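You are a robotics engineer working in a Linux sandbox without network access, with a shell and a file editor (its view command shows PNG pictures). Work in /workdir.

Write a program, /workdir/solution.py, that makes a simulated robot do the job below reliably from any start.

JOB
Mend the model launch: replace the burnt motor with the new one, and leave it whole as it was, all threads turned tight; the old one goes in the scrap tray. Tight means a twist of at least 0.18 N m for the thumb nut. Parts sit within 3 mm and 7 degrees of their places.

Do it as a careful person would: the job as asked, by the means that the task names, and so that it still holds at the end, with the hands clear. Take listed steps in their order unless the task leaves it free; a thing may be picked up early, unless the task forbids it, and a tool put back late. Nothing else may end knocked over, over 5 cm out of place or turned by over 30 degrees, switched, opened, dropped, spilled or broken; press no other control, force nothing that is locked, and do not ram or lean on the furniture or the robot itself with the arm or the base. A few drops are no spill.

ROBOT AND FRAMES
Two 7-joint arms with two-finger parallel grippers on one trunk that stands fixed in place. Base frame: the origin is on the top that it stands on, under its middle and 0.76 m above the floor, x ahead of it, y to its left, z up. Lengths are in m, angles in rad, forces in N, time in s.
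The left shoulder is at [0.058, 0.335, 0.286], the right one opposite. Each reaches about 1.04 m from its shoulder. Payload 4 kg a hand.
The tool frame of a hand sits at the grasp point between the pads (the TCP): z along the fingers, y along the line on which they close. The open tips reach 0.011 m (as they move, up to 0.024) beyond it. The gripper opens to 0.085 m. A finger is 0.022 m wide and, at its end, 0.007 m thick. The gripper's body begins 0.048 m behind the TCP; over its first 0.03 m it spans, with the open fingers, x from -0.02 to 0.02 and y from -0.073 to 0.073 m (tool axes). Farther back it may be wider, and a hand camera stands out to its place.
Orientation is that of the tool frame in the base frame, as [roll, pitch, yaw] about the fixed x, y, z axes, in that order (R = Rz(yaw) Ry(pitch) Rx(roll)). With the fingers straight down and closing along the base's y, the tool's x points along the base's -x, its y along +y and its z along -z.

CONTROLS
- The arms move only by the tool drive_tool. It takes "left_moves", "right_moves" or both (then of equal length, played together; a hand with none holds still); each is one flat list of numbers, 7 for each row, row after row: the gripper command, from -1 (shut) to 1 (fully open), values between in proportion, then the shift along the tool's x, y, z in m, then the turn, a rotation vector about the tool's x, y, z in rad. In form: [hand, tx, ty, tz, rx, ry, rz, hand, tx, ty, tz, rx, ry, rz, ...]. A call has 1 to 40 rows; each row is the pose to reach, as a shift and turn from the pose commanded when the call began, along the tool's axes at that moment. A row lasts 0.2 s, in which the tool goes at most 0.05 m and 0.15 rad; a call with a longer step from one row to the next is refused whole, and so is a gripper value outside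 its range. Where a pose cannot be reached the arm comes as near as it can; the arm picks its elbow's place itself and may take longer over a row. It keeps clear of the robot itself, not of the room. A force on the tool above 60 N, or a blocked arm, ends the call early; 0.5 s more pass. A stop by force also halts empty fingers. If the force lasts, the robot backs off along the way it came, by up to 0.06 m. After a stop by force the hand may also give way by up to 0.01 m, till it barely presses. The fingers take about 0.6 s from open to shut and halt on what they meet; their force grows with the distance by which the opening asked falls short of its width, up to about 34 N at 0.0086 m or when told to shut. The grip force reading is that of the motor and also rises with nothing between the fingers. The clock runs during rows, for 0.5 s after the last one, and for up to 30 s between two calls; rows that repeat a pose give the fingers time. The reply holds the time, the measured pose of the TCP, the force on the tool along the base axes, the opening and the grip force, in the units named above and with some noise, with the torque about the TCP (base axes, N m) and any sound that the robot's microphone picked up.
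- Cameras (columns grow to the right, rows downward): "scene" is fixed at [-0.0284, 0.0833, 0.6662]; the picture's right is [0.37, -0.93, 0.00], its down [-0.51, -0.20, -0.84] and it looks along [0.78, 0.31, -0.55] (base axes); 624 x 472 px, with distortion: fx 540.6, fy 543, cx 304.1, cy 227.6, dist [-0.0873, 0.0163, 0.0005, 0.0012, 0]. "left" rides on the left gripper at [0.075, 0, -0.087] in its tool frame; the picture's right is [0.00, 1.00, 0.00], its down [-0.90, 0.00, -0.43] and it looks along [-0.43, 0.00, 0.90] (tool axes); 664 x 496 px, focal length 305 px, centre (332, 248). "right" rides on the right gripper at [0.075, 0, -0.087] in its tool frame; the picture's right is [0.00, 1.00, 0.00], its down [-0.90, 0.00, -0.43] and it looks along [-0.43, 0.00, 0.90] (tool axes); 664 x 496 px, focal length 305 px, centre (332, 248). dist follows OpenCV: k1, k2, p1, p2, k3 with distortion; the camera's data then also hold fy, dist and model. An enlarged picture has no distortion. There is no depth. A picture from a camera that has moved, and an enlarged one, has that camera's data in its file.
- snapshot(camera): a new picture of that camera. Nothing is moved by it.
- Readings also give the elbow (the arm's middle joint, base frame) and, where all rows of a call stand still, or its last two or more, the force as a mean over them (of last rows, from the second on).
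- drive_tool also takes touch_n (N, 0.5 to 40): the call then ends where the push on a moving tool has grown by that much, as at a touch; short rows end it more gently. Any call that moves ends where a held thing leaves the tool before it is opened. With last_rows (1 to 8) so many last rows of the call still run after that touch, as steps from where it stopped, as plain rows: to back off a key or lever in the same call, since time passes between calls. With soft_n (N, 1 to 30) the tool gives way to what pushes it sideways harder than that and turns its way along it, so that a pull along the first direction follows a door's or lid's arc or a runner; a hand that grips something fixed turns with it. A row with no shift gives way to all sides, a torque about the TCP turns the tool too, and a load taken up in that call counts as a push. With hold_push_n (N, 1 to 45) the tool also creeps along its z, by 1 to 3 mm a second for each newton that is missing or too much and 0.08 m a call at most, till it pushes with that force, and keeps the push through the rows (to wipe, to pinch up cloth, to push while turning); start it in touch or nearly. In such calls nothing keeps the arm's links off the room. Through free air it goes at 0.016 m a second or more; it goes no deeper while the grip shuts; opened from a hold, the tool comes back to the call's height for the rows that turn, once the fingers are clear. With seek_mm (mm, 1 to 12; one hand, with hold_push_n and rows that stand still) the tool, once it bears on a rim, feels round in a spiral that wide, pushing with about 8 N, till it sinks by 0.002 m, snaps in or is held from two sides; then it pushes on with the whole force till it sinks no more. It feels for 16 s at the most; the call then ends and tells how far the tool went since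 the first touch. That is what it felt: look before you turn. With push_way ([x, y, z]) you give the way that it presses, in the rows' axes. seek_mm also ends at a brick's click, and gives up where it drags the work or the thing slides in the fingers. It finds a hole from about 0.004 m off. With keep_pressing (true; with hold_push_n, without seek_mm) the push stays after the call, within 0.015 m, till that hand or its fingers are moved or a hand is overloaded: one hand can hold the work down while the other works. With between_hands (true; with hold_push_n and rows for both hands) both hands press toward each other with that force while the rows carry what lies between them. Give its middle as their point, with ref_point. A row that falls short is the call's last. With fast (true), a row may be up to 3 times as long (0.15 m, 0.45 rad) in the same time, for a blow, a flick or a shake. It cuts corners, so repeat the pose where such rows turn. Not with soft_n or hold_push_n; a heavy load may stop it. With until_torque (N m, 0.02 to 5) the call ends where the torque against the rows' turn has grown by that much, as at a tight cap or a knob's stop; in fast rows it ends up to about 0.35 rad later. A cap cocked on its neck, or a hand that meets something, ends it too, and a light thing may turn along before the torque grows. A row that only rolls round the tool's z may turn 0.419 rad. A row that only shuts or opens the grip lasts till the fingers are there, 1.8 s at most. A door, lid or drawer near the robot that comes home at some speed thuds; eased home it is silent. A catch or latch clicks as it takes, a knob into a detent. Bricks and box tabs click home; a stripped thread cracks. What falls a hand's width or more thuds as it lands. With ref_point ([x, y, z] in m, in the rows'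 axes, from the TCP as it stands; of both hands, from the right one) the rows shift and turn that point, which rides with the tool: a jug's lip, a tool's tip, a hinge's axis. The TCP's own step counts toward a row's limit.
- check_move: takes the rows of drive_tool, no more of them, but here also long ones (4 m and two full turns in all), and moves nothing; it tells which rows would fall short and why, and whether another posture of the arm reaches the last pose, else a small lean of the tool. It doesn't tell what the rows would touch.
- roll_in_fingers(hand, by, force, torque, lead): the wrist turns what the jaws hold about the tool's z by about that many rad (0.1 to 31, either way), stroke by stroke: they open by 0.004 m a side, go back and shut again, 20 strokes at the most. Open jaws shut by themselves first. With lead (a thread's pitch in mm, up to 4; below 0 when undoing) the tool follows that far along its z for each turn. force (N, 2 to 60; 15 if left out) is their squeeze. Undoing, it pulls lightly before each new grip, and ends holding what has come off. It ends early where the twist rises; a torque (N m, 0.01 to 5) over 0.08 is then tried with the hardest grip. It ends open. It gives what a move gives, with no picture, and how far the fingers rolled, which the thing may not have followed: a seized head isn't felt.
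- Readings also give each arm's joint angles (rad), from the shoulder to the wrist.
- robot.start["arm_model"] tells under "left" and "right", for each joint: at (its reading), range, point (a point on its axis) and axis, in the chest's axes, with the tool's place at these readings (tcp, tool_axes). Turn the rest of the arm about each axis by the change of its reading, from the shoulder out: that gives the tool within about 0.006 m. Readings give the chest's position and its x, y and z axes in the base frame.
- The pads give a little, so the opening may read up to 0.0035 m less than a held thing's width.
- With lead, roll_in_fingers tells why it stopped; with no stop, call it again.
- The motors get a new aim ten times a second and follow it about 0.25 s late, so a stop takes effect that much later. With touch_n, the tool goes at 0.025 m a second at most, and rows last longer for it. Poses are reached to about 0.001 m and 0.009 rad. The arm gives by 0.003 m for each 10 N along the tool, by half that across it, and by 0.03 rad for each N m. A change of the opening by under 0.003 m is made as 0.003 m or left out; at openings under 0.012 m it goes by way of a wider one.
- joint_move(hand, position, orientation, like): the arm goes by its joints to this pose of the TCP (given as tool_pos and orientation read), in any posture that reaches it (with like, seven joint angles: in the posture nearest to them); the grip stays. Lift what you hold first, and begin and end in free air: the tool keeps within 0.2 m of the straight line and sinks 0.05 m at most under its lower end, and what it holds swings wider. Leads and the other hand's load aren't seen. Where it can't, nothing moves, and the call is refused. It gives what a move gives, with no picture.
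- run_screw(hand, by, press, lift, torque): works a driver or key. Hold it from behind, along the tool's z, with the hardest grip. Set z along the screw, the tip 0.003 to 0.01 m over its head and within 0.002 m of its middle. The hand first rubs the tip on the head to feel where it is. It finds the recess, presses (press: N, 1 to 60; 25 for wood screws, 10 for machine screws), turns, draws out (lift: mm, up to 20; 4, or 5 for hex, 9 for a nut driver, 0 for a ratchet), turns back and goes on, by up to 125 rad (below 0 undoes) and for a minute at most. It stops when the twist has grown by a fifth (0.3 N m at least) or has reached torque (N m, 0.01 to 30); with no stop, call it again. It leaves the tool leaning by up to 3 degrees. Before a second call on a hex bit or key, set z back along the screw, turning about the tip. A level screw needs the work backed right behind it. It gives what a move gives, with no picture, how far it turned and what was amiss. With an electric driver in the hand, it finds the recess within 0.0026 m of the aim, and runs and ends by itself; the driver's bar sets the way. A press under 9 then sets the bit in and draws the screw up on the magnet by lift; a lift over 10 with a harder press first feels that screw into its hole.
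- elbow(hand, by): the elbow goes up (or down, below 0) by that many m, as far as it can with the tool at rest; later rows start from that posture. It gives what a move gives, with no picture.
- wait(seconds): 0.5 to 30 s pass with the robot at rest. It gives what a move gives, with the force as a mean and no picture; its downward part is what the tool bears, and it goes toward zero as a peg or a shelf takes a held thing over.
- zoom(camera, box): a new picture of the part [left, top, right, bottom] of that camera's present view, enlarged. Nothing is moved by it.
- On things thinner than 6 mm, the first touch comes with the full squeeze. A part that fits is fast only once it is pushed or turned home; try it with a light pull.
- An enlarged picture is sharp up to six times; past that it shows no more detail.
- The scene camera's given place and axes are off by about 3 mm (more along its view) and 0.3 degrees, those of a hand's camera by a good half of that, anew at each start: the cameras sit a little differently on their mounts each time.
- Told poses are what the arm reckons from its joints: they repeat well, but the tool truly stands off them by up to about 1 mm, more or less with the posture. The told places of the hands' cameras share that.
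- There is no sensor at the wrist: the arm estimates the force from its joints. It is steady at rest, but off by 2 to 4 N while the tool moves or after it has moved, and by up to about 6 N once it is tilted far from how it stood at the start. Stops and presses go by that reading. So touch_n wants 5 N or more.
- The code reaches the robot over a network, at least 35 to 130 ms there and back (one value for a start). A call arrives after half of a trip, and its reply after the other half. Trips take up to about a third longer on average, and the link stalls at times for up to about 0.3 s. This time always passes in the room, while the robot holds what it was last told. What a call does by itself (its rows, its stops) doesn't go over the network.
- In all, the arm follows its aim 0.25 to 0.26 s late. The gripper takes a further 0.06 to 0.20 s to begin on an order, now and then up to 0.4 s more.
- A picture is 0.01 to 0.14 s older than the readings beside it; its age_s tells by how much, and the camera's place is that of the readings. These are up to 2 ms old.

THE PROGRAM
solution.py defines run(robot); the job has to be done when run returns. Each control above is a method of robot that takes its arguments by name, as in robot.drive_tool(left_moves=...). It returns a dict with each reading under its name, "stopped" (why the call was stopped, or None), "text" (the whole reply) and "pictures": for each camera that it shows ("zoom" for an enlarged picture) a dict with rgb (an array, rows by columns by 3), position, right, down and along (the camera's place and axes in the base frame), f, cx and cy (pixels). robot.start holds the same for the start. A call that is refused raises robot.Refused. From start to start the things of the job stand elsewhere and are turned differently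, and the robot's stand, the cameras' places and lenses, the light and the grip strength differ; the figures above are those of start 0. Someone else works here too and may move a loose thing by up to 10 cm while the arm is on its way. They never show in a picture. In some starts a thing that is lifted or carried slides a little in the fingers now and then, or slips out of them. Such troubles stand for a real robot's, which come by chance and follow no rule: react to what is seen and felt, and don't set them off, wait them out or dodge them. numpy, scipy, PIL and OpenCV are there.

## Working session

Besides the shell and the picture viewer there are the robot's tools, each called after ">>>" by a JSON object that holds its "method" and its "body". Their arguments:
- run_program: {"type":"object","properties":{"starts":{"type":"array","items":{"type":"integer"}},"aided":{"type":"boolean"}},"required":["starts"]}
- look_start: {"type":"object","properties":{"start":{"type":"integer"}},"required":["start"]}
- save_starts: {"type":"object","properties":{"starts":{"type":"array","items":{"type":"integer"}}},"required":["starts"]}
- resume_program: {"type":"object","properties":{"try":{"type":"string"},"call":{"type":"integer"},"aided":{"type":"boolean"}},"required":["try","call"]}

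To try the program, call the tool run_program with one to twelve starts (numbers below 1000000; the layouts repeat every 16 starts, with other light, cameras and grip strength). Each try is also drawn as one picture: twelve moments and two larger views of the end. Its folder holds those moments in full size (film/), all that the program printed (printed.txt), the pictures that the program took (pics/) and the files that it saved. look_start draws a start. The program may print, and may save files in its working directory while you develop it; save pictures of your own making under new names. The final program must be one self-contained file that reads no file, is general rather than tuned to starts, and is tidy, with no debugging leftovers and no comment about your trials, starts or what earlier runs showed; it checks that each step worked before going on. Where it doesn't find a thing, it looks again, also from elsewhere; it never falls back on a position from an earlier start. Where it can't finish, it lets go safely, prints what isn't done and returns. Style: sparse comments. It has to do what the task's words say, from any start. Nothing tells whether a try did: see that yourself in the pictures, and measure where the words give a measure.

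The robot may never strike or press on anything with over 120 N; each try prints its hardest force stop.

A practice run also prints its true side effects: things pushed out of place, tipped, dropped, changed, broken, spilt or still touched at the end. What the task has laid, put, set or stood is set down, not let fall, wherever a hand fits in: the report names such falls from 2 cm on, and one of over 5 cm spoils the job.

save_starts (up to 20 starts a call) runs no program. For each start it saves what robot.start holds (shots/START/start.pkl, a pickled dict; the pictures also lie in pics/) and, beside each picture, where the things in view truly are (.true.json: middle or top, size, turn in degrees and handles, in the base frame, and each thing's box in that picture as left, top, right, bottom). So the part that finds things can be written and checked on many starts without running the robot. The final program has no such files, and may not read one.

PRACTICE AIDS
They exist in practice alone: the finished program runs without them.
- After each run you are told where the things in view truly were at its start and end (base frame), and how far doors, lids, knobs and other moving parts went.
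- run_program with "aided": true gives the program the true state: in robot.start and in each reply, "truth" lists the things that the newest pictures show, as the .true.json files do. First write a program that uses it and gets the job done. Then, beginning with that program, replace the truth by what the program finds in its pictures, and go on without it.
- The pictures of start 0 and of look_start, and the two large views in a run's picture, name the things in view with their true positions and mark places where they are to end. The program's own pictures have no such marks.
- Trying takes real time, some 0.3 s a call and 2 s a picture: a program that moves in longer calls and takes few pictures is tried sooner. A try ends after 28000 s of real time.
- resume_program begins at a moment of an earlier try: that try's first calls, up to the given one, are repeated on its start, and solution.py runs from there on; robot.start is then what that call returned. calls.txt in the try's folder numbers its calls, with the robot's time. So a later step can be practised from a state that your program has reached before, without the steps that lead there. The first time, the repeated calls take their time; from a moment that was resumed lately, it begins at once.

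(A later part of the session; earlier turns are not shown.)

```bash
cd /workdir && cat src/e_bench.py
```

```text
# ---------------------------------------------------------------- the things

TABLE_HEIGHT = -0.02
TRAY_FLOOR = 4 * MM
PITCH, THREAD = 1 * MM, 6 * MM


def turns(yaws, pitches=(0,), rolls=(0,)):
    return [rot(a * DEG * Z) @ rot(b * DEG * Y) @ rot(c * DEG * X) for a in yaws for b in pitches for c in rolls]


@dataclasses.dataclass(eq=False)
class Thing:
    name: str
    shape: Shape
    turns: list              # how it may lie, for a search
    mark: int = None         # the colour that gives it away
    grips: list = ()         # (cost, closing axis, middle, width)
    rests: list = ()         # (grips it then takes to fit it, the side that is up)
    seat: np.ndarray = None  # its place in the boat
    twins: list = ()         # turns that leave it the same
    play: tuple = (0,)       # shifts along the boat that its seat allows
    perch: float = 0         # how far above its seat it rests when loose
    lift: float = 0          # how far above that it is free
    pose: np.ndarray = None


def thumb_nut():
    flats = [rot(a * DEG * Z) @ X for a in range(15, 360, 30)]
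    return Thing('thumb nut', nut_shape(), turns([0], [0, 180]) + turns(range(0, 360, 20), np.arange(1, 8) * 22.5),
                 BRASS, grips=[(0, axis, (0, 0, 0), 26.3) for axis in flats[:6]] + [(2, Z, (0, 0, -2.5), 16)],
                 rests=[(1, Z), (3, -Z)] + [(2, up) for up in flats], seat=pose((0, 0, 97.6 * MM)),
                 twins=turns(range(0, 360, 30)), perch=THREAD, lift=10 * MM)


def motor_clamp():
    grips = [(cost + abs(x) / 16, axis, (x, 0, 0), width)
             for cost, axis, width in ((0, Y, 20.2), (1, Z, 9.9)) for x in (0, -12, 12, -24, 24)]
    return Thing('motor clamp', clamp_shape(), turns(range(0, 180, 10), range(-24, 25, 12), range(0, 180, 30)),
                 ORANGE, grips=grips + [(2, X, (0, 0, 0), 80.2)], rests=[(1, Z), (1, -Z), (2, Y), (2, -Y)],
                 seat=pose((5 * MM, 0, 82 * MM)), twins=turns([0], [0], [0, 180]), lift=26 * MM)


def motor(name, body, cap, mark):
    across = [(abs(a) / 30, rot(a * DEG * X) @ Y, 30) for a in range(-36, 37, 12)] + [(0.5, Z, 23)]
    grips = [(cost + abs(x) / 8, axis, (x, 0, 0), width) for cost, axis, width in across for x in (0, -8, 8)]
    return Thing(name, motor_shape(body, cap),
                 turns(range(0, 360, 15), (-20, 0, 20), range(0, 180, 45)) + turns(range(0, 180, 20), [-90]),
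                 mark, grips=grips + [(2, X, (7.2, 0, 0), 56)], rests=[(1, Z), (1, -Z), (2, Y), (2, -Y), (2, X)],
                 seat=pose((35.85 * MM, 0, 65.5 * MM)), twins=turns([0], [0], [0, 180]),
                 play=(0, -0.6 * MM, 0.6 * MM), lift=20 * MM)


def gripper(opening):
    return gripper_shape(int(round(opening / MM)))


def opening_for(width):
    return min(width + 9 * MM, FULL_OPENING)


def cheapest(options, examine, limit):
    """Examines (cost, option) pairs, cheapest first; examine gives what one costs on top, and what comes of it."""
    best = np.inf, None
    for cost, option in sorted(options, key=lambda pair: pair[0])[:limit]:
        if cost + 0.2 >= best[0]:
            break
        extra, result = examine(option, best[0] - cost)
        if cost + extra < best[0]:
            best = cost + extra, result
    return best


def squeeze_cost(gap):
    """What it costs to bring the fingers this near to something."""
    return np.interp(min(gap, 1) / MM, (-0.51, -0.5, 0.5, 1.2, 4), (1e9, 12, 3, 0.4, 0))


def awkwardness(tool):
    return (lean_of(tool) / (30 * DEG)) ** 2 + 0.2 * abs(wrist_angles(tool)[1])


def shallowness(depth):
    return np.interp(depth / MM, (1, 3, 7), (3, 0.5, 0))


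class Bench:
    """What is known of the things and the table, and the plans that follow from it."""

    def __init__(self, other_hand):
        self.boat = Thing('launch', boat_shape(), turns(range(0, 360, 5)))
        self.tray = Thing('scrap tray', tray_shape(), turns(range(0, 180, 10)), RED)
        self.nut, self.clamp = thumb_nut(), motor_clamp()
        self.old, self.new = motor('burnt motor', CHARRED, None, CHARRED), motor('new motor', STEEL, RED, RED)
        self.parts = [self.nut, self.clamp, self.old, self.new]
        self.other_hand = gripper(FULL_OPENING), other_hand
        self.table = TABLE_HEIGHT
        self.cells = self.room = None
        self.chance = np.random.default_rng(0)

    def others(self, *skipped):
        return [(t.shape, t.pose) for t in (self.boat, self.tray, *self.parts)
                if t.pose is not None and t not in skipped]

    def seat(self, part):
        return self.boat.pose @ part.seat

    def aboard(self, part):
        x, y, z = apply(inv(self.boat.pose), part.pose[:3, 3]) / MM
        return -175 < x < 206 and abs(y) < 62 and z > FLOOR_HEIGHT

    def ashore(self, part):
        return not self.aboard(part)

    def seated(self, part):
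        miss = inv(self.seat(part)) @ part.pose
        tilt = angle(miss[:3, 2], Z)
        if part is not self.nut:
            tilt = min(np.linalg.norm(rotvec(miss[:3, :3] @ twin)) for twin in part.twins)
        return np.hypot(*miss[:2, 3]) < 2 * MM and -2.5 * MM < miss[2, 3] < part.perch + 2 * MM and tilt < 5 * DEG

    def over_tray(self, T):
        x, y, _ = apply(inv(self.tray.pose), T[:3, 3]) / MM
        return abs(x) < 50 and abs(y) < 35

    def in_tray(self, part):
        return self.over_tray(part.pose) and part.pose[2, 3] - self.table < 22 * MM and abs(part.pose[2, 0]) < 0.15

    def move_boat(self, T):
        for part in self.parts:
            if part.pose is not None and self.aboard(part):
                part.pose = T @ inv(self.boat.pose) @ part.pose
        self.boat.pose, self.table = T, T[2, 3]

    def gaps(self, points, others):
        """How far each point is from the nearest of the others, up to 4 cm."""
        gaps = np.full(len(points), 0.04)
        for shape, T in others:
            local = apply(inv(T), points)
            near = (np.abs(local - shape.middle) < shape.half + 0.04).all(1)
            gaps[near] = np.minimum(gaps[near], shape.distance(local[near]))
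        return gaps

    def gap(self, shape, T, *skipped):
        """How near a shape comes to the things, the other hand and the leaflet that leans back behind the boat."""
        points = apply(T, shape.hull)
        others = self.others(*skipped) + [self.other_hand]
        gaps = [self.gaps(points, others).min()]
        gaps += [self.gaps(apply(U, other.hull), [(shape, T)]).min() for other, U in others]
        if self.boat.pose is not None:
            far_side = apply(self.boat.pose, self.boat.shape.points)[:, 1].max() + 0.04
            gaps.append((far_side + 0.6 * (points[:, 2] - self.table) - points[:, 1]).min())
        return min(gaps)

    def height(self, shape, T):
        return (shape.hull @ T[2, :3]).min() + T[2, 3] - self.table

    def hand_gap(self, opening, T, *skipped):
        return min(self.gap(gripper(opening), T, *skipped), self.height(gripper(opening), T) + 2 * MM)

    def map_table(self, views):
        """Notes how much bare table lies round each spot; what is under the known things counts as bare."""
        self.cells = self.boat.pose[:3, 3] + grid(5, 350, 350, 0)
        seen = np.array([view.shows(self.cells, self.others()) for view in views])
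        plain = np.array([view.read(view.colours[STEEL], self.cells) > 0.4 for view in views])
        covered = np.minimum(*[self.gaps(self.cells + z * Z, self.others()) for z in (0.005, 0.07)]) < 0.012
        bare = (covered | seen.any(0) & (plain | ~seen).all(0)).astype(np.uint8).reshape(141, 141)
        self.room = cv2.distanceTransform(np.pad(bare, 1), cv2.DIST_L2, 5)[1:-1, 1:-1].ravel() * 5 * MM

    def spots(self, part, near):
        """Bare spots on the boat's near side, with their cost: roomy, close by and easy to reach is best."""
        free = np.minimum(*[self.gaps(self.cells + z * Z, self.others(part)) for z in (0.005, 0.07)])
        aside = -apply(inv(self.boat.pose), self.cells)[:, 1]
        cost = (12 * np.linalg.norm((self.cells - near)[:, :2], axis=1) + 60 * (0.04 - free)
                + 50 * np.maximum(0.065 - self.room, 0) + 40 * np.maximum(0.125 - aside, 0)
                + 25 * np.maximum(distance_out(self.cells) - 0.7, 0))
        cost[(self.room < 0.035) | (free < 0.016) | (aside < 0.08)] = np.inf
        spots = []
        while len(spots) < 30 and np.isfinite(cost.min()):
            spots.append((cost.min(), self.cells[cost.argmin()]))
            cost[np.linalg.norm(self.cells - spots[-1][1], axis=1) < 0.014] = np.inf
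        return spots

    def resting_places(self, thing, views, centre, radius):
        """Where within the radius a thing may lie, judged by what could bear it and by its colour."""
        others = self.others(thing)
        places = np.r_[centre[:2], self.table]
        if thing is self.tray:
            return places + grid(4, radius / MM, radius / MM, 0)
        places = places + 0.053 * Z + grid(4, radius / MM, radius / MM, 48)
        gaps = np.minimum(self.gaps(places, others), places[:, 2] - self.table)
        places = places[(gaps > 3 * MM) & (gaps < 22 * MM)]
        total = count = 0
        for view in views:
            scale = view.f * MM / view.project(places.mean(0))[1]
            layer = cv2.GaussianBlur(view.colours[thing.mark], (0, 0), 3 * scale)
            if thing is self.new:
                layer = cv2.dilate(layer, np.ones((int(36 * scale),) * 2))
                layer *= cv2.GaussianBlur(view.colours[STEEL], (0, 0), 3 * scale)
            shown = view.shows(places)
            total, count = total + shown * view.read(layer, places), count + shown
        return places[np.argsort(-total / np.maximum(count, 2))[:1500]]

    def steady_poses(self, part, T):
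        """The poses near T in which a part would stay: in its seat, or flat on the table or in the tray."""
        up = min((T[:3, :3] @ up for _, up in part.rests), key=lambda up: angle(up, Z))
        flat = pose(T[:3, 3], rot(swing(up, Z)) @ T[:3, :3])
        seat = min((self.seat(part) @ pose(turn=twin) for twin in part.twins),
                   key=lambda U: np.linalg.norm(rotvec(U.T @ T)))
        if part.perch:
            seat = at_height(pose(seat[:3, 3], flat[:3, :3]), np.clip(T[2, 3], seat[2, 3], seat[2, 3] + part.perch))
        flat = raised(flat, -self.height(part.shape, flat))
        if self.tray.pose is not None and self.over_tray(flat):
            flat = raised(flat, TRAY_FLOOR)
        return [U for U in (seat, flat)
                if np.linalg.norm((U - T)[:3, 3]) < 8 * MM and np.linalg.norm(rotvec(U.T @ T)) < 30 * DEG]

    def route(self, start, goal, load, margin, step):
        """A way to the goal that rises no higher over the things than the load needs; load is (shape, offset)s."""
        path = [start] + between(start, goal, 0.012)
        lifts = np.zeros(len(path))
        for i, T in enumerate(path):
            while lifts[i] < 0.2:
                U = within_reach(raised(T, lifts[i]))
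                gap = min(min(self.gap(shape, U @ G), self.height(shape, U @ G)) for shape, G in load)
                if gap >= margin:
                    break
                lifts[i] += max(margin - gap, 4 * MM)
        lifts = np.minimum(np.maximum.accumulate(lifts), np.maximum.accumulate(lifts[::-1])[::-1])
        lifts = sliding_window_view(np.pad(lifts, 1), 3).max(1)
        corners = [start] + [within_reach(raised(T, lift)) for T, lift in zip(path, lifts)] + [goal]
        rows = [start]
        for a, b, c in zip(corners, corners[1:], corners[2:] + [None]):
            if c is None or len(between(rows[-1], c, step)) > 1:
                rows += between(rows[-1], b, step)
        return rows[1:]

    def square_grasps(self, part):
        """Ways to take a part by its faces, as (cost, tool pose, width)."""
        for cost, axis, middle, width in part.grips:
            closing, middle, width = part.pose[:3, :3] @ axis, apply(part.pose, np.multiply(middle, MM)), width * MM
            for side, pitch in itertools.product((1, -1), (0, 5, -5, 10, -10, 17, -17, 25, -25, 35, -35, 45, -45)):
                along = rot(closing * pitch * DEG) @ unit(closing[2] * closing - Z)
                T = pose(middle, np.c_[np.cross(side * closing, along), side * closing, along])
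                T = backed(T, tip_length(width) - 7 * MM)
                if lean_of(T) > 50 * DEG or not reachable(T):
                    continue
                awkward = awkwardness(T)
                low = max(0, *[1.5 * MM - self.height(gripper(w), T) for w in (width, opening_for(width))])
                for rise in np.arange(low, 9 * MM, 2 * MM):
                    depth = 7 * MM + rise * along[2]
                    if depth > 0.9 * MM:
                        yield cost + awkward + shallowness(depth), raised(T, rise), width

    def rough_grasps(self, part):
        """Ways to take a part by whatever edges it shows, for where the fingers cannot get square to it."""
        points = apply(part.pose, part.shape.hull)
        middles = apply(part.pose, np.unique([middle for _, _, middle, _ in part.grips], axis=0) * MM)
        leans = [(0, 0)] + [(a * s, b * s) for a, b in ((1, 0), (0, 1)) for s in (-28, -17, -8, 8, 17, 28)]
        for middle, yaw, lean in itertools.product(middles, range(0, 360, 15), leans):
            T = tool_pose(middle, yaw * DEG) @ pose(turn=rot(np.r_[lean, 0] * DEG))
            if not reachable(backed(T, 0.02)):
                continue
            local = apply(inv(T), points)
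            local = local[np.abs(local[:, 0]) < 11 * MM]
            ends = [local[side * local[:, 1] > (side * local[:, 1]).max() - 0.8 * MM] for side in (-1, 1)]
            first, second = [end.mean(0) for end in ends]
            width, top = np.ptp(local[:, 1]), max(end[:, 2].min() for end in ends)
            cost = 4 + (angle(second - first, Y) / (22 * DEG)) ** 2 + awkwardness(T)
            cost += np.linalg.norm(middle - part.pose[:3, 3]) / 0.016
            for depth in np.array([8, 5, 3, 1.5]) * MM if width < FULL_OPENING - 4 * MM else ():
                U = T @ pose((0, (first[1] + second[1]) / 2, top + depth - tip_length(width)))
                yield cost + shallowness(depth), U, width

    def fittings(self, part, grip, spare):
        """Tool poses that put a part in its seat from this grip, with their cost."""
        if abs(grip[1, 2]) > 0.25 or (abs(grip[1, 0]) > 0.25 and part is not self.nut):
            return []
        tools = [(shift, self.seat(part) @ pose((shift, 0, part.perch), twin) @ inv(grip))
                 for twin in part.twins for shift in part.play]
        return [(2 * lean_of(T) + 0.2 * abs(wrist_angles(T)[1]) + 300 * abs(shift), T) for shift, T in tools
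                if lean_of(T) < 20 * DEG and reachable(raised(T, part.lift), spare)]

    def restings(self, part, grip, goal):
        """The sides that a part can be set down on from this grip, with their cost; it may topple the last bit."""
        back = -grip[2, :3]
        options = []
        for steps, up in part.rests:
            lean = angle(up, back)
            topple = np.clip(lean - 36 * DEG, 0, 14 * DEG)
            if lean - topple < 50 * DEG:
                up = rot(unit(np.cross(up, back)) * topple) @ up
                cost = {'seat': 12, 'tray': 1, 'table': 2}[goal] * steps + 2 * lean ** 2 + 6 * topple
                options.append((cost, rot(swing(up, Z))))
        return options

    def lie(self, part, turn):
        """What this turn costs the next grip, and whether the part has to be righted from it.

        It best lies along the boat, and if on its side, with its top away from the boat, where the hand can lean.
        """
        lies = [self.boat.pose[:3, :3].T @ turn @ twin for twin in part.twins]
        cost = min((np.hypot(*lie[:2, 0]) - lie[0, 0]) ** 2 + 6 * (np.hypot(*lie[:2, 2]) + lie[1, 2]) for lie in lies)
        return cost, max(lie[2, 2] for lie in lies) < 0.5

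    def placing(self, part, grip, width, goal, near):
        """The best place for a held part on its way to the goal: (cost, (tool pose, 'seat', 'tray' or 'table'))."""
        opening = opening_for(width)

        def examine_seat(T, _):
            gap = self.hand_gap(opening, T, part)
            return squeeze_cost(gap) if gap > -0.3 * MM else np.inf, (T, 'seat')

        def examine_spot(option, allowance):
            turn, spot, kind = option
            T = pose(spot + 0.012 * Z, turn) @ inv(grip)
            leant = raised(within_reach(raised(T, 0.03), spot + 0.042 * Z), -0.03)
            topple = angle(T[:3, 2], leant[:3, 2])
            if topple > 28 * DEG or not reachable(leant) or 6 * topple > allowance:
                return np.inf, None
            floor = spot[2] - self.table
            T = raised(leant, floor - self.height(part.shape, leant @ grip))
            fall = max(floor + 1 * MM - self.height(gripper(opening), T), 0)
            T = raised(T, fall)
            gap = min(self.gap(gripper(opening), T, part), self.gap(part.shape, raised(T @ grip, 6 * MM), part))
            crowding = np.interp(gap / MM, (0, 3, 20), (30, 3, 0)) if kind == 'table' else squeeze_cost(gap)
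            return 6 * topple + 300 * fall + crowding if gap > 0 and fall < 0.01 else np.inf, (T, kind)

        if goal == 'seat':
            best = cheapest(self.fittings(part, grip, -7 * MM), examine_seat, 12)
            if best[1]:
                return best
        spots = [(cost, spot, 'table') for cost, spot in self.spots(part, near)]
        if goal == 'tray':
            spots = [(cost + 12, spot, kind) for cost, spot, kind in spots]
            spots.append((0, self.tray.pose[:3, 3] + TRAY_FLOOR * Z, 'tray'))
        options = []
        for (cost, rest), yaw in itertools.product(self.restings(part, grip, goal), range(0, 360, 15)):
            turn = rot((heading(self.boat.pose) + yaw * DEG) * Z) @ rest
            cost += 0.3 * abs(wrist_angles(pose(near, turn) @ inv(grip))[1])
            askew, upset = (0, False) if goal == 'tray' else self.lie(part, turn)
            options += [(cost + askew + extra + 60 * upset * max(distance_out(spot) - 0.65, 0), (turn, spot, kind))
                        for extra, spot, kind in spots]
        return cheapest(options, examine_spot, 300)

    def fingers_fit(self, part, T, width):
        """A quick test of the fingertips alone."""
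        half, tip = width / 2 + 2.5 * MM, tip_length(width + 5 * MM)
        corners = [(x * MM, side * (half + y * MM), tip - z * MM) for side in (-1, 1) for x in (-7, 7)
                   for y, z in ((0, 0), (7, 0), (12.5, 10), (13, 24), (15, 37))]
        corners = apply(T, corners)
        return min(self.gaps(corners, self.others(part)).min(), corners[:, 2].min() - self.table) > -0.5 * MM

    def best_grasp(self, part, goal, grasps, unrest):
        options, placings = [], []
        near = part.pose[:3, 3]
        spot_cost = min([cost for cost, _ in self.spots(part, near)], default=0)
        for cost, T, width in grasps:
            if self.fingers_fit(part, T, width):
                grip = inv(T) @ part.pose
                onward = [c + spot_cost * (goal != 'tray') for c, _ in self.restings(part, grip, goal)]
                onward += [c for c, _ in self.fittings(part, grip, 4 * MM)] if goal == 'seat' else []
                if onward:
                    options.append((cost + min(onward) + self.chance.uniform(0, unrest), (T, width, min(onward))))

        def examine(option, allowance):
            T, width, onward = option
            choices = []
            for extra, opening in (0, opening_for(width)), (1, min(width + 5 * MM, FULL_OPENING)):
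                gap = np.inf
                for back in (0, 0.008, 0.02, 0.04):
                    if extra + squeeze_cost(gap) < min(allowance, 50):
                        gap = min(gap, self.hand_gap(opening, backed(T, back)))
                choices.append((extra + squeeze_cost(gap), opening))
            extra, opening = min(choices)
            if extra >= min(allowance, 50) or len(placings) > 20:
                return np.inf, None
            placings.append(self.placing(part, inv(T) @ part.pose, width, goal, near)[0] - onward)
            return extra + max(placings[-1] - (0 if onward < spot_cost else 3), 0), (T, width, opening)

        return cheapest(options, examine, 2000)[1]

    def plan(self, part, goal, unrest):
        """The best grasp for taking a part toward its goal, if any: (tool pose, width, opening). Unrest varies it."""
        grasps, best = list(self.square_grasps(part)), None
        if self.seated(part) or not self.aboard(part):
            best = self.best_grasp(part, goal, grasps, unrest)
        return best or self.best_grasp(part, goal, grasps + list(self.rough_grasps(part)), unrest)

    def dragging(self, part):
        """Where the shut fingertips can press on a part to draw it toward more room: (tool pose, shift)."""
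        x, y, _ = apply(inv(self.boat.pose), part.pose[:3, 3])
        shift = np.clip(0.1 - part.shape.radius - x, -0.04, 0.04) * X if self.aboard(part) else 0.03 * np.sign(y) * Y
        shift = self.boat.pose[:3, :3] @ shift
        points = apply(part.pose, part.shape.hull)
        tops = some(points[points[:, 2] > points[:, 2].max() - 2 * MM], 60)
        options = []
        for top, yaw, lean in itertools.product(tops, range(0, 360, 90), (0, -8, 8, -20, 20, -35, 35)):
            T = tool_pose(top, heading(self.boat.pose) + yaw * DEG, self.boat.pose[:3, 0] * lean * DEG)
            T = backed(T, tip_length(0))
            if reachable(T) and reachable(pose(shift) @ T):
                cost = awkwardness(T) + np.linalg.norm(top - part.pose[:3, 3]) / 0.02
                options.append((cost + self.chance.uniform(0, 1), T))

        def examine(T, _):
            gap = min(self.hand_gap(0, pose(s * shift) @ T, part) for s in np.linspace(0, 1, 5))
            return squeeze_cost(gap - 1 * MM) if gap > 0.5 * MM else np.inf, (T, shift)

        best = cheapest(options, examine, 300)[1]
        if best is None:
            raise Stuck(f'the fingers find no room at the {part.name}')
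        return best
```

```bash
cd /workdir && cat src/f_job.py
```

```text
# ---------------------------------------------------------------- looking

MOUNT = pose((0.075, 0, -0.087), rot(-25.5 * DEG * Y) @ rot(90 * DEG * Z))
LOOKOUTS = [((0.66, 0.44, 0.33), 90), ((0.66, 0.36, 0.33), -90), ((0.6, 0.2, 0.36), 60), ((0.6, 0.58, 0.4), -60)]
FLAT, STEADY = (10, 10, 1, 0.05, 0.05, 5), (3, 3, 0.4, 0.2, 0.2, 5)
FREE, IN_HAND = (10, 10, 10, 20, 20, 20), (3, 0.4, 2, 1.5, 8, 1.5)


class Worker:
    """The left hand with its camera, and what it holds."""

    def __init__(self, robot):
        self.robot = robot
        self.hand = Hand(robot)
        self.bench = Bench(told_pose(robot.start, 'right'))
        self.mount, self.white = MOUNT, (1, 1, 1)
        self.held = self.grip = self.whole = None
        self.last_seen = {}
        self.failures = Trouble, robot.Refused

    def travel(self, goal, opening=None, tolerance=2 * MM):
        hand = self.hand
        opening = hand.opening if opening is None else opening
        hand.opening = min(hand.opening, opening)
        if self.held:
            load, margin, step = [(gripper(hand.width), np.eye(4)), (self.held.shape, self.grip)], 6 * MM, 0.016
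        else:
            load, margin, step = [(gripper(hand.opening), np.eye(4))], 12 * MM, 0.035
        hand.follow(self.bench.route(hand.aim, goal, load, margin, step))
        hand.settle(goal, tolerance)
        if opening > hand.opening:
            hand.set_opening(opening)

    def view(self, picture, tool):
        blockers = [(gripper(self.hand.width), tool)] + ([(self.held.shape, tool @ self.grip)] if self.held else [])
        return View(picture, tool @ self.mount, blockers, self.white)

    def snapshot(self):
        self.whole = self.robot.snapshot(camera='left')['pictures']['left']
        return self.whole

    def look(self, target, radius):
        """An enlarged picture of what lies within the radius of the target."""
        whole = self.whole
        size = np.array(whole['rgb'].shape[1::-1])
        local = apply(inv(self.hand.pose @ self.mount), target)
        half = size / size[1] * np.clip(whole['f'] * radius / local[2], size[1] / 12 + 1, size[1] / 2 - 1)
        middle = np.clip((whole['cx'], whole['cy']) + whole['f'] * local[:2] / local[2], half, size - half)
        box = [int(v) for v in (*(middle - half), *(middle + half))]
        return self.view(self.robot.zoom(camera='left', box=box)['pictures']['zoom'], self.hand.pose)

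    def look_round(self, target, radius, count, shift=0):
        """Pictures of a spot from several sides, taking those from which the boat does not hide it."""
        stands = []
        for twist in np.arange(-135 + shift % 45, 136, 45) * DEG:
            T = tool_pose(target, bearing(target) + twist) @ pose(-0.25 * MOUNT[:3, 2] - MOUNT[:3, 3])
            T = within_reach(T, target)
            if reachable(T) and self.bench.gap(gripper(FULL_OPENING), T) > 12 * MM:
                probes = apply(inv(self.bench.boat.pose), target + grid(10, 10, 10, 0) + 8 * MM * Z)
                eye = apply(inv(self.bench.boat.pose) @ T, MOUNT[:3, 3])
                stands.append((twist, T, self.bench.boat.shape.hides(probes, eye).mean()))
        if len(stands) < 2:
            raise Trouble('the camera cannot be brought there')
        now = wrist_angles(self.hand.pose)[1]

        def cost(tour):
            twists = [twist for twist, _, _ in tour]
            return (0.15 * abs(twists[0] - now) + sum(3 * hidden for _, _, hidden in tour)
                    + sum(abs(abs(b - a) - 100 * DEG) for a, b in zip(twists, twists[1:])))

        tours = list(itertools.combinations(stands, min(count, len(stands))))
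        views = []
        for _, T, _ in min(tours + [tour[::-1] for tour in tours], key=cost):
            self.travel(T, None if self.held else FULL_OPENING, 5 * MM)
            views.append(self.look(target, radius))
        self.hand.raise_elbow()
        self.track_boat(views)
        return views

    def calibrate(self, pictures):
        """Finds where the camera truly sits from the open fingers."""
        pads, shifts = pad_shape(), grid(1, 7, 7, 9)
        views = [View(picture, MOUNT) for picture in pictures]
        scores = sum(view.scan(pads, np.eye(4), shifts, 0.55) for view in views)
        T = fit(pads, pose(shifts[scores.argmax()]), views, (3, 3, 4, 0.15, 0.15, 0.15),
                reaches=(1.5, 1.2, 0.8, 0.5, 0.5), prior=np.eye(4))
        self.mount = inv(T) @ MOUNT
        return support(pads, T, views)[0] > 0.7

    def survey(self):
        """Finds the boat, the table, the tray and the new motor, and checks that the drive is whole."""
        bench, boat = self.bench, self.bench.boat
        shots = []
        for position, yaw in LOOKOUTS:
            self.travel(within_reach(tool_pose(position, yaw * DEG)), FULL_OPENING)
            shots.append((self.snapshot(), self.hand.pose))
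            if len(shots) > 1 and self.calibrate([picture for picture, _ in shots]):
                views = [self.view(*shot) for shot in shots]
                places = (0.72, 0.42, bench.table) + grid(8, 200, 240, 0)
                sure, T = search(boat.shape, views, boat.turns, places, 8, (10, 10, 10, 0.05, 0.05, 5), count=4)
                if sure > SURE:
                    break
        else:
            raise Trouble('the launch is not to be seen')
        boat.pose, bench.table = T, T[2, 3]
        beside = apply(T, grid(5, 120, 130, 0))
        colours = np.vstack([view.read(view.rgb, beside[view.shows(beside, bench.others())]) for view in views]) + 1.0
        self.white = np.median(colours / colours[:, 1:2], axis=0)
        views = [self.view(*shot) for shot in shots]
        for thing, cell, height in (bench.tray, 5, 0), (bench.new, 3, 11.5 * MM):
            places = raised(T, height)[:3, 3] + grid(cell, 330, 330, 0)
            places = places[(bench.gaps(places, bench.others()) > 0.01) & views[0].shows(places)]
            sure, U = search(thing.shape, views, turns(range(0, 360, 12)), places, cell, FLAT, bench.others(), 8)
            thing.pose = U if sure > 0.4 else None
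        for part in bench.nut, bench.clamp, bench.old:
            part.pose = bench.seat(part)
        self.track_boat(self.look_round(apply(T, (0.03, 0, 0.07)), 0.11, 3), 3)
        for thing in bench.tray, bench.new:
            if thing.pose is None:
                self.locate(thing)
        bench.map_table(views)

    def track_boat(self, views, sag=0.1):
        """Brings the boat's pose up to date, if the pictures show enough of it."""
        boat, others = self.bench.boat, self.bench.others(self.bench.boat)
        if max(visible_edges(boat.shape, boat.pose, view, others)[1] for view in views) < 0.2:
            return False
        slack = (3, 3, sag, 0.02, 0.02, 1.5)
        T = fit(boat.shape, boat.pose, views, slack, others, (2.5, 2, 1.2, 0.8, 0.6, 0.6))
        found = support(boat.shape, T, views, others)[0] > SURE
        if not found and len(views) > 1:
            around = [rot(a * DEG * Z) @ boat.pose[:3, :3] for a in range(-18, 19, 2)]
            T = search(boat.shape, views, around, boat.pose[:3, 3] + grid(3, 105, 105, 0), 3, slack, count=2)[1]
            sure, shown = support(boat.shape, T, views, others)
            found = sure > SURE and shown > 0.4
        if found:
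            self.bench.move_boat(T)
        return found

    def check_boat(self, target):
        """Takes a close look at the boat from where the hand is. If it has gone, looks round for it and says no."""
        if self.track_boat([self.look(target, 0.075)], 0.5):
            return True
        self.look_round(raised(self.bench.boat.pose, 0.07)[:3, 3], 0.16, 3)
        return False

    def spot(self, thing, views, centre, radius, hint):
        """The likeliest pose of a thing within the radius, with its credit; a steady pose is preferred."""
        bench, others = self.bench, self.bench.others(thing)
        hints = [] if hint is None else [hint]
        places = bench.resting_places(thing, views, centre, radius)
        found = [search(thing.shape, views, thing.turns, places, 3, FREE if thing.rests else FLAT, others, hints=hints)]
        for guess in (hints + [found[0][1]] if thing.rests else []):
            for T in bench.steady_poses(thing, guess):
                T = fit(thing.shape, T, views, STEADY, others, (2.5, 2, 1.2, 0.8, 0.6, 0.6))
                found.append((1.12 * credit(thing.shape, T, views, others), T))
        return max(found, key=lambda pair: pair[0])

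    def locate(self, thing):
        """Finds a thing: where it should be, then round there, then all over the bench."""
        bench, close = self.bench, thing.shape.radius + 0.035
        if thing.pose is not None:
            views = self.look_round(thing.pose[:3, 3], close, 2)
            expected, thing.pose = thing.pose, None
            self.last_seen[thing] = expected[:3, 3]
            sure, T = self.spot(thing, views, expected[:3, 3], 0.02, expected)
            if sure > (LIKELY if np.linalg.norm((T - expected)[:3, 3]) < 3 * MM else SURE):
                thing.pose = T
                return views
        near, best = self.last_seen.get(thing, bench.boat.pose[:3, 3]), (0,)
        stations = [apply(bench.boat.pose, (x, y, 0.03)) for y in (0, -0.16) for x in (0.05, -0.11, 0.16)]
        stations.sort(key=lambda station: np.linalg.norm(station - near))
        for tries, station in enumerate([near, near] + stations):
            station = np.r_[station[:2], bench.table + 0.03]
            views = self.look_round(station, 0.12, 3, 20 * tries)
            sure, T = self.spot(thing, views, station, 0.13, None)
            if 0.25 < sure < SURE + 0.15:
                views = self.look_round(T[:3, 3], close, 3, 20 * tries + 10)
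                sure, T = self.spot(thing, views, T[:3, 3], 0.03, T)
            best = max(best, (sure, T, views), key=lambda found: found[0])
            if sure > SURE:
                break
        if best[0] < LIKELY:
            raise Stuck(f'the {thing.name} is not to be seen')
        thing.pose = best[1]
        return best[2]

    def feel_grip(self):
        """Looks how the held part lies in the fingers. False if that cannot be made out."""
        part, tool = self.held, self.hand.pose
        view = self.look(apply(tool, self.grip[:3, 3]), part.shape.radius + 0.008)
        view.blockers = view.blockers[:1]
        expected, found = tool @ self.grip, []
        for x, z, a in itertools.product((0, -5, 5), (0, 5), (0, -12, 12)):
            T = tool @ pose(self.grip[:3, 3] + np.array([x, 0, z]) * MM, rot(a * DEG * Y) @ self.grip[:3, :3])
            T = fit(part.shape, T, [view], IN_HAND, reaches=(3, 2, 1.2, 0.8, 0.5, 0.5), axes=tool[:3, :3])
            slide = inv(expected) @ T
            doubt = 15 * np.linalg.norm(slide[:3, 3]) + 0.3 * np.linalg.norm(rotvec(slide))
            found.append((credit(part.shape, T, [view]) - doubt, T))
        sure, T = max(found, key=lambda pair: pair[0])
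        if sure > LIKELY:
            self.grip = inv(tool) @ T
        return sure > LIKELY

    # ------------------------------------------------------------ handling

    def pick(self, part, grasp, width, opening):
        bench, hand = self.bench, self.hand
        seated = bench.seated(part)
        self.travel(backed(grasp, 0.04), opening)
        before = part.pose
        view = self.look(before[:3, 3], 0.07)
        if bench.aboard(part):
            self.track_boat([view], 0.5)
        T = fit(part.shape, part.pose, [view], (1.5, 1.5, 0.3, 0.3, 0.3, 2), bench.others(part), (2, 1.5, 1, 0.6))
        if credit(part.shape, T, [view], bench.others(part)) < SURE - 0.15:
            raise Trouble('it is not where it was')
        part.pose = T
        grasp = pose(T[:3, 3] - before[:3, 3]) @ grasp
        if hand.line(backed(grasp, 0.025), 0.005, touch_n=8):
            raise Trouble('something is in the way of the hand')
        hand.settle(backed(grasp, 0.025), 0.8 * MM)
        if hand.line(grasp, 0.003, touch_n=8):
            if apply(inv(grasp), hand.pose[:3, 3])[2] < -4 * MM:
                raise Trouble('something is in the way of the fingers')
            hand.line(backed(hand.aim, 0.7 * MM), 0.003)
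        self.close_on(part, width)
        goal = raised(hand.aim, part.lift) if seated else backed(hand.aim, 0.015)
        if hand.line(within_reach(goal), 0.004, touch_n=12):
            raise Trouble('it is caught on something')

    def close_on(self, part, width):
        """Shuts the fingers, which centre the part and as a rule square it to the pads."""
        hand = self.hand
        hand.set_opening(0)
        if not min(size for *_, size in part.grips) - 4 < hand.width / MM < width / MM + 3:
            raise Trouble('the fingers missed it')
        grip = inv(hand.pose) @ part.pose
        faces = [(angle(Y, side * grip[:3, :3] @ axis), side * grip[:3, :3] @ axis, middle)
                 for _, axis, middle, size in part.grips for side in (1, -1) if -4 < hand.width / MM - size < 2.5]
        askew, closing, middle = min(faces, key=lambda face: face[0], default=(np.inf, None, None))
        if askew < (20 if hand.width > width - 4 * MM else 60) * DEG:
            grip[:3, :3] = rot(swing(closing, Y)) @ grip[:3, :3]
            grip[1, 3] -= apply(grip, np.multiply(middle, MM))[1]
        self.held, self.grip, part.pose = part, grip, None

    def let_go(self, rise=0.035, opening=None):
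        """Opens the fingers a little and draws them back."""
        hand = self.hand
        if self.held:
            self.held.pose, self.held = hand.pose @ self.grip, None
        hand.set_opening(opening or max(opening_for(hand.width + 1 * MM), hand.opening))
        hand.line(within_reach(backed(hand.aim, rise)), 0.008)

    def lower(self, T, leeway):
        """Goes down to the pose by touch. False if the hand is held up above it."""
        for force in (6, 10):
            self.hand.line(raised(T, -2.5 * MM), 0.002, touch_n=force)
            if self.hand.pose[2, 3] - T[2, 3] < leeway:
                return True
        return False

    def put(self, goal):
        """Sets the held part in its seat, in the tray or on the table."""
        bench, hand, part = self.bench, self.hand, self.held
        known, above, misses = self.feel_grip(), None, 0
        for _ in range(14):
            near = apply(hand.pose, self.grip[:3, 3])
            aim = goal if misses < 4 and (known or goal == 'tray') else 'table'
            found = bench.placing(part, self.grip, hand.width + 1 * MM, aim, near)[1]
            if not found:
                break
            T, kind = found
            hover = raised(T, {'seat': part.lift + 3 * MM, 'tray': 0.032, 'table': 0.012}[kind])
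            if above != kind or np.linalg.norm(hover[:3, 3] - hand.pose[:3, 3]) > 4 * MM:
                self.travel(hover)
                above = kind
                if kind == 'seat':
                    known = self.feel_grip()
                    misses += not self.check_boat(bench.seat(part)[:3, 3])
                    continue
                if kind == 'tray':
                    self.check_tray([self.look(bench.tray.pose[:3, 3], 0.1)])
                    continue
            if kind == 'seat' and misses:
                T = pose(rot(2.3 * misses * Z) @ X * 0.9 * MM) @ T
            hand.settle(raised(T, hover[2, 3] - T[2, 3]), 0.4 * MM if kind == 'seat' else 2 * MM)
            if self.lower(T, 2.7 * MM if kind == 'seat' else 6 * MM if known else 0.02):
                return self.let_go()
            if hand.line(hover, 0.004, touch_n=12):
                raise Trouble('it is caught on something')
            above, misses = None, misses + 1
            if kind == 'table':
                bench.room[np.linalg.norm((bench.cells - T[:3, 3])[:, :2], axis=1) < 0.03] = 0
            known = self.feel_grip()
        raise Trouble('it cannot be set down')

    def check_tray(self, views):
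        tray, others = self.bench.tray, self.bench.others(self.bench.tray)
        T = fit(tray.shape, tray.pose, views, FLAT, others, (5, 4, 2.5, 1.5, 1, 1))
        if credit(tray.shape, T, views, others) > LIKELY:
            tray.pose = T
        else:
            self.locate(tray)

    def drag(self, part):
        """Draws a part that no grip fits along under the shut fingertips."""
        hand = self.hand
        T, shift = self.bench.dragging(part)
        self.travel(backed(T, 0.03), 0, 0.8 * MM)
        if hand.line(raised(T, -4 * MM), 0.002, touch_n=6) and hand.pose[2, 3] - T[2, 3] < 3 * MM:
            hand.line(pose(shift) @ hand.aim, 0.003, hold_push_n=6)
            hand.aim = hand.pose
            part.pose = pose(shift) @ part.pose
        hand.line(within_reach(backed(hand.aim, 0.035)), 0.008)

    def recover(self, trouble):
        """Leaves the hand empty and clear after a step has failed."""
        hand = self.hand
        if self.held and (isinstance(trouble, Dropped) or hand.width < 5 * MM):
            self.last_seen[self.held], self.held = apply(hand.pose, self.grip[:3, 3]), None
        if self.held:
            with contextlib.suppress(*self.failures):
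                hand.line(at_height(hand.aim, self.bench.table), 0.003, touch_n=6)
        for _ in range(2):
            with contextlib.suppress(*self.failures):
                self.let_go()
                break
        with contextlib.suppress(*self.failures):
            hand.untangle()

    def arrived(self, part, goal):
        bench = self.bench
        if goal == 'tray' and bench.tray.pose is None:
            self.locate(bench.tray)
        views = self.locate(part)
        if goal == 'tray' and np.linalg.norm((part.pose - bench.tray.pose)[:3, 3]) < 0.06:
            self.check_tray(views)
        return {'seat': bench.seated, 'tray': bench.in_tray, 'table': bench.ashore}[goal](part)

    def bring(self, part, goal):
        """Takes a part to its goal by as many grips as it needs, and sees that it lies there."""
        bench, failures = self.bench, 0
        for attempt in range(16):
            try:
                if self.arrived(part, goal):
                    return
                if part is bench.nut and bench.seated(part):
                    self.unscrew()
                elif grasp := bench.plan(part, goal, 2 * failures + 0.5 * max(attempt - 3, 0)):
                    self.pick(part, *grasp)
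                else:
                    self.drag(part)
                    failures += 1
                    continue
                self.put(goal)
            except self.failures as trouble:
                print(f'{part.name}: {trouble}')
                failures += 4 if isinstance(trouble, Stuck) else 0 if isinstance(trouble, Dropped) else 1
                self.recover(trouble)
                if failures > 7:
                    break
        raise Trouble(f'the {part.name} could not be brought to the {goal}')

    def take_off(self, part):
        """Parks a part on the table; one that has fallen into the hull may stay there till there is more room."""
        try:
            self.bring(part, 'table')
        except Trouble:
            if part.pose is not None and self.bench.seated(part):
                raise

    def clear_hull(self):
        bench = self.bench
        for part in bench.clamp, bench.nut:
            if part.pose is None or bench.aboard(part):
                self.bring(bench.new, 'table')
                self.bring(part, 'table')

    # ------------------------------------------------------------ the thread

    def straddle_nut(self, twist):
        """Brings the open fingers round the nut on its stud, square to its flats, with the wrist twisted so."""
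        bench, hand, nut = self.bench, self.hand, self.bench.nut
        yaw = bearing(nut.pose[:3, 3])
        yaw += wrap(12 * (heading(nut.pose) + 15 * DEG - yaw)) / 12

        def grasp():
            middle = np.r_[bench.boat.pose[:2, 3], nut.pose[2, 3]]
            return backed(tool_pose(middle, yaw), tip_length(NUT_WIDTH) - 7 * MM)

        self.travel(raised(grasp(), 0.028), NUT_OPEN)
        if not self.check_boat(nut.pose[:3, 3]):
            raise Trouble('the launch is not where it was')
        hand.settle(raised(grasp(), 0.02), 0.5 * MM)
        if hand.line(grasp(), 0.003, touch_n=8) and hand.pose[2, 3] - grasp()[2, 3] > 3 * MM:
            raise Trouble('something is in the way of the fingers')
        hand.spin(-twist)

    def unscrew(self):
        """Undoes the nut stroke by stroke till it follows a light pull, and lifts it off."""
        bench, hand, nut = self.bench, self.hand, self.bench.nut
        self.straddle_nut(-STROKE / 2)
        risen = max(nut.pose[2, 3] - bench.seat(nut)[2, 3], 0)
        below = apply(inv(hand.pose), nut.pose[:3, 3])[2]
        for stroke in range(16):
            hand.set_opening(NUT_SNUG if stroke else 0)
            if not NUT_WIDTH - 4 * MM < hand.width < NUT_WIDTH + 3 * MM:
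                raise Trouble('the fingers missed it')
            hand.spin(-STROKE)
            if risen < THREAD - LEAD / 2:
                hand.line(raised(hand.aim, LEAD), 0.003)
                risen += LEAD
            if risen > THREAD - 1.5 * LEAD:
                aim, height = hand.aim, hand.pose[2, 3]
                hand.line(raised(aim, 3 * MM), 0.003)
                if hand.pose[2, 3] - height > 2 * MM:
                    nut.pose = hand.pose @ pose(below * Z, DOWN @ rot(15 * DEG * Z))
                    self.close_on(nut, NUT_WIDTH)
                    if hand.line(raised(hand.aim, nut.lift - 3 * MM), 0.003, touch_n=15):
                        raise Trouble('it is caught on the thread')
                    return
                hand.line(aim, 0.003)
            hand.set_opening(NUT_OPEN)
            hand.spin(STROKE)
        raise Trouble('it does not come off')

    def tighten(self):
        """Runs the nut down its thread and turns it tight. True if the wrist felt it go tight."""
        bench, hand, nut = self.bench, self.hand, self.bench.nut
        self.straddle_nut(STROKE / 2)
        strokes = int((min(nut.pose[2, 3] - bench.seat(nut)[2, 3], THREAD) - 0.5 * MM) / LEAD)
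        for _ in range(strokes):
            hand.set_opening(NUT_SNUG)
            aim = hand.aim
            if hand.spin(STROKE, until_torque=0.3):
                break
            hand.set_opening(NUT_OPEN)
            hand.spin(-STROKE)
            hand.line(raised(aim, -LEAD), 0.003)
        hand.set_opening(NUT_OPEN)
        hand.line(tool_pose(np.r_[bench.boat.pose[:2, 3], hand.aim[2, 3]], bearing(hand.aim[:3, 3])), 0.003)
        for _ in range(5):
            reply = hand.read(self.robot.roll_in_fingers(hand='left', by=12, force=20, lead=PITCH / MM, torque=TIGHT))
            hand.aim = hand.pose
            if tight := 'torque asked' in reply['text'] and self.resists():
                break
        self.let_go(0.03, NUT_OPEN + 4 * MM)
        return tight

    def resists(self):
        """Whether the nut between the fingers stands a test twist without turning."""
        hand = self.hand
        hand.set_opening(0)
        firm = hand.drive([(np.zeros(3), i * 1.5 * DEG * Z) for i in range(1, 11)], until_torque=PROOF)
        hand.set_opening(NUT_OPEN)
        return firm

    def fasten(self):
        bench, nut = self.bench, self.bench.nut
        for _ in range(4):
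            self.bring(nut, 'seat')
            try:
                tight = self.tighten()
                if self.arrived(nut, 'seat') and tight and nut.pose[2, 3] - bench.seat(nut)[2, 3] < THREAD / 2:
                    return
                raise Trouble('it has not gone tight on the clamp')
            except self.failures as trouble:
                print(f'{nut.name}: {trouble}')
                self.recover(trouble)
        raise Trouble('the thumb nut could not be tightened')

    def inspect(self):
        bench = self.bench
        for part in bench.clamp, bench.new:
            if not self.arrived(part, 'seat'):
                raise Trouble(f'the {part.name} has left its seat')
        self.bring(bench.old, 'tray')


STROKE = 240 * DEG
LEAD = PITCH * STROKE / (2 * np.pi)
NUT_WIDTH, NUT_SNUG, NUT_OPEN = 0.0263, 0.022, 0.036
TIGHT, PROOF = 0.42, 0.3


def run(robot):
    worker = Worker(robot)
    bench, home = worker.bench, worker.hand.pose
    steps = [('find the launch, the tray and the new motor', worker.survey),
             ('take off the thumb nut', lambda: worker.take_off(bench.nut)),
             ('take off the clamp', lambda: worker.take_off(bench.clamp)),
             ('put the burnt motor in the scrap tray', lambda: worker.bring(bench.old, 'tray')),
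             ('see that nothing lies loose in the hull', worker.clear_hull),
             ('fit the new motor', lambda: worker.bring(bench.new, 'seat')),
             ('put the clamp back', lambda: worker.bring(bench.clamp, 'seat')),
             ('tighten the thumb nut', worker.fasten),
             ('look the work over', worker.inspect)]
    done = 0
    for _ in range(2):
        done = min(done, 1)
        try:
            for _, step in steps[done:]:
                step()
                done += 1
            break
        except worker.failures as trouble:
            print(f'Could not {steps[done][0]}: {trouble}')
            worker.recover(trouble)
    try:
        worker.travel(home, FULL_OPENING, 5 * MM)
    except worker.failures as trouble:
        print(f'The hand is not back at its place: {trouble}')
    left = '; '.join(name for name, _ in steps[done:])
    print(f'Not done: {left}.' if left else 'The launch is mended.')
```

```bash
cd /workdir && cp -r src old/src_v19 && cat dev/ed.py dev/make.sh dev/lg.sh && ls dev && cat dev/hooks.py 2>/dev/null | head -120
```

```text
def sub(f,a,b,n=1):
    s=open(f).read(); assert s.count(a)>=1,(f,a); open(f,'w').write(s.replace(a,b) if n==0 else s.replace(a,b,n))
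def cut(f,a,b,new):
    s=open(f).read(); i=s.index(a); k=s.index(b,i) if b else len(s); open(f,'w').write(s[:i]+new+s[k:])
a,b,c,d,e,j=['/workdir/src/%s.py'%n for n in ('a_head','b_shape','c_view','d_hand','e_bench','f_job')]
#!/bin/sh
# make.sh [extra dev files...] : builds solution.py
cd /workdir; cat src/a_head.py src/b_shape.py src/c_view.py src/d_hand.py src/e_bench.py src/f_job.py > solution.py
for f in "$@"; do cat dev/$f.py >> solution.py; done
python3 -c "import ast;ast.parse(open('solution.py').read())" && wc -l solution.py
#!/bin/sh
# lg.sh run [grep -v pattern] : compact log
sed -E 's/stopped in row [0-9]+ \(left hand\): //; s/the force on the tool changed by as much as was asked[^[]*/TOUCH /; s/; the commanded pose[^[]*/ /; s/ tilt 0.0 \| err/ err/; s/ \| err/ err/; s/ +/ /g' /workdir/runs/$1/log.txt | grep -v "track_boat -> False n1" | cut -c1-${2:-170}
P.pkl
ba.py
base.py
collect1.py
common.py
comp.py
data.py
dots.py
drill.py
ed.py
grid.py
hooks.py
lg.sh
lib.py
make.sh
mock0.py
models.py
mounts.pkl
ortho.py
rough.py
sheet.py
short.py
show.py
stop.py
t_boat.py
t_depth.py
t_drop.py
t_feel.py
t_fing.py
t_over.py
t_plan.py
t_replay.py
t_spot.py
t_stuck.py


# ================= dev hooks (never in the final program)
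import os, sys, time, pickle, traceback
_OFF = {'launch hull': [-.0157, 0, -.05], 'scrap tray': [0, 0, -.014], 'thumb nut': [0, 0, .0025], 'motor clamp': [0, 0, 0],
        'burnt motor': [-.0075, 0, 0], 'new motor': [-.0075, 0, 0]}
_TR, _ST = {}, dict(t=0, n=0, depth=0, pics=[], worker=None, drops=0)
_CALLS = open('readings.txt', 'w', buffering=1)
def _log(*a): print(f"{_ST['t']:6.1f} #{_ST['n']:<4}" + ' ' * _ST['depth'], *a)
def _mm(v): return '(' + ' '.join(f'{x*1e3:.1f}' for x in v) + ')'
def _err(name, T):
    name = 'launch hull' if name == 'launch' else name
    if T is None: return 'None'
    t = _TR.get(name); s = f'at {_mm(T[:3,3])} yaw {heading(T)/DEG:.1f} tilt {angle(T[:3,2], Z)/DEG:.1f}'
    if t and 'centre' in t: s += f" | err {_mm((T @ inv(pose(_OFF[name])))[:3,3] - t['centre'])} tyaw {t['yaw']} ttilt {t.get('tilt')}"
    return s
class _Spy:
    def __init__(s, r): s._r = r; s.start = r.start; s.Refused = r.Refused; s._see(r.start)
    def _see(s, rep):
        _ST['t'] = rep.get('t', _ST['t'])
        for t in rep.get('truth', []): _TR[t['name']] = t
    def __getattr__(s, k):
        def call(**kw):
            _ST['n'] += 1
            try: rep = getattr(s._r, k)(**kw)
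            except s.Refused as e: _log('REFUSED', k, e); raise
            s._see(rep); w = _ST['worker']; _ST['q'] = rep.get('left_joint angles', _ST.get('q'))
            if 'left_tool_pos' in rep: _CALLS.write(f"{_ST['n']} {_ST['t']} {k} {rep['left_tool_pos']} {rep['left_orientation']} F{rep['left_force']} T{rep['left_ft_torque']} w{rep['left_gripper_width']} g{rep['left_grasp_force']} q{rep['left_joint angles']} e{rep['left_elbow']} {rep.get('sound', '')}\n")
            if rep.get('stopped') or 'out of reach' in rep['text'] or k in ('roll_in_fingers', 'joint_move') or 'hold_push_n' in kw:
                _log('STOP', k, rep.get('stopped'), rep.get('left_tool_pos'), rep.get('left_force'), rep.get('left_joint angles'),
                     '' if 'asked' in str(rep.get('stopped')) and k == 'drive_tool' else ' | '.join(l for l in rep['text'].split('\n') if l and not l.startswith(('right', 'chest', 'left_', 't:')))[:400])
            for pic in rep.get('pictures', {}).values():
                d = {a: b for a, b in pic.items() if a != 'rgb'}
                d.update(n=_ST['n'], tool=w.hand.pose, width=w.hand.width, truth=dict(_TR), mount=w.mount, white=w.white, held=w.held and w.held.name, grip=w.grip,
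                         poses={t.name: t.pose for t in (w.bench.boat, w.bench.tray, *w.bench.parts)}, png=cv2.imencode('.png', pic['rgb'])[1], tag=_ST.get('tag'))
                _ST['pics'].append(d)
            return rep
        return call
def _wrap(owner, name, before=None, after=None):
    f = getattr(owner, name) if owner else globals()[name]
    def g(*a, **k):
        if before: _log(name, before(*a, **k))
        _ST['depth'] += bool(before); t0 = time.process_time()
        if before: _ST['tag'] = name
        try: r = f(*a, **k)
        finally: _ST['depth'] -= bool(before)
        if after and (txt := after(r, *a, **k)): _log(name, '->', txt, f'[{time.process_time()-t0:.0f}s]' if time.process_time()-t0 > 8 else '')
        return r
    if owner: setattr(owner, name, g)
    else: globals()[name] = g
def _tool(T): return f'{_mm(T[:3,3])} lean {lean_of(T)/DEG:.0f} wrist {np.round(np.degrees(wrist_angles(T)))}'
_wrap(Worker, 'calibrate', None, lambda r, w, p: f'{r} {_mm(w.mount[:3,3]-MOUNT[:3,3])}')
_wrap(Worker, 'survey', lambda w: '', lambda r, w: '; '.join(_err(t.name, t.pose) for t in (w.bench.boat, w.bench.tray, w.bench.new)))
_wrap(Worker, 'bring', lambda w, p, g: f'{p.name} -> {g} ========')
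_wrap(Worker, 'locate', lambda w, t: t.name)
_wrap(Worker, 'spot', None, lambda r, w, t, v, *a: f'{r[0]:.2f} {_err(t.name, r[1])}')
_wrap(Worker, 'track_boat', None, lambda r, w, v, *a: (r or len(v) == 1) and f"{r} n{len(v)} {support(w.bench.boat.shape, w.bench.boat.pose, v, w.bench.others(w.bench.boat))[0]:.2f} {_err('launch', w.bench.boat.pose)}")
_wrap(Worker, 'feel_grip', None, lambda r, w: f"{r} grip {_mm(w.grip[:3,3])} {_err(w.held.name, w.hand.pose @ w.grip)}")
_wrap(None, 'credit', None, lambda r, *a: _ST.update(credit=r))
_wrap(Worker, 'pick', lambda w, p, T, wd, op: f'{p.name} {_tool(T)} width {wd*1e3:.0f} open {op*1e3:.0f} gap {w.bench.hand_gap(op, T)*1e3:.1f}')
_wrap(Worker, 'close_on', None, lambda r, w, p, *a: f"width {w.hand.width*1e3:.1f} grip {_mm(w.grip[:3,3])} credit {_ST.get('credit', 0):.2f}")
_wrap(Worker, 'drag', lambda w, p: p.name)
_wrap(Bench, 'dragging', None, lambda r, b, p: f'{_tool(r[0])} {_mm(r[1])} gap {b.hand_gap(0, r[0], p)*1e3:.1f}')
_wrap(Worker, 'put', lambda w, g: g)
_wrap(Worker, 'lower', None, lambda r, w, T, l: f'{r} aim {_tool(T)} off {_mm(w.hand.pose[:3,3]-T[:3,3])}')
_wrap(Worker, 'recover', lambda w, t: repr(t))
_wrap(Worker, 'resists', None, lambda r, w: str(r))
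_wrap(Worker, 'unscrew', lambda w: '')
_wrap(Worker, 'tighten', lambda w: '', lambda r, w: str(r))
_init = Worker.__init__
def _new(w, r): _ST['worker'] = w; _init(w, r)
Worker.__init__ = _new
_run = run
def run(robot):
    out = sys.stdout; sys.stdout = open('log.txt', 'w', buffering=1)
    try: _run(_Spy(robot))
    except Exception as e: traceback.print_exc(file=sys.stdout); print('CRASH', repr(e), file=out)
    finally: pickle.dump(_ST['pics'], open('data.pkl', 'wb'))
    _log('END'); sys.stdout.close(); sys.stdout = out
    print(*[l.strip()[:150] for l in open('log.txt') if not l[0].isspace() and not l[0].isdigit()], sep=' / ')
```

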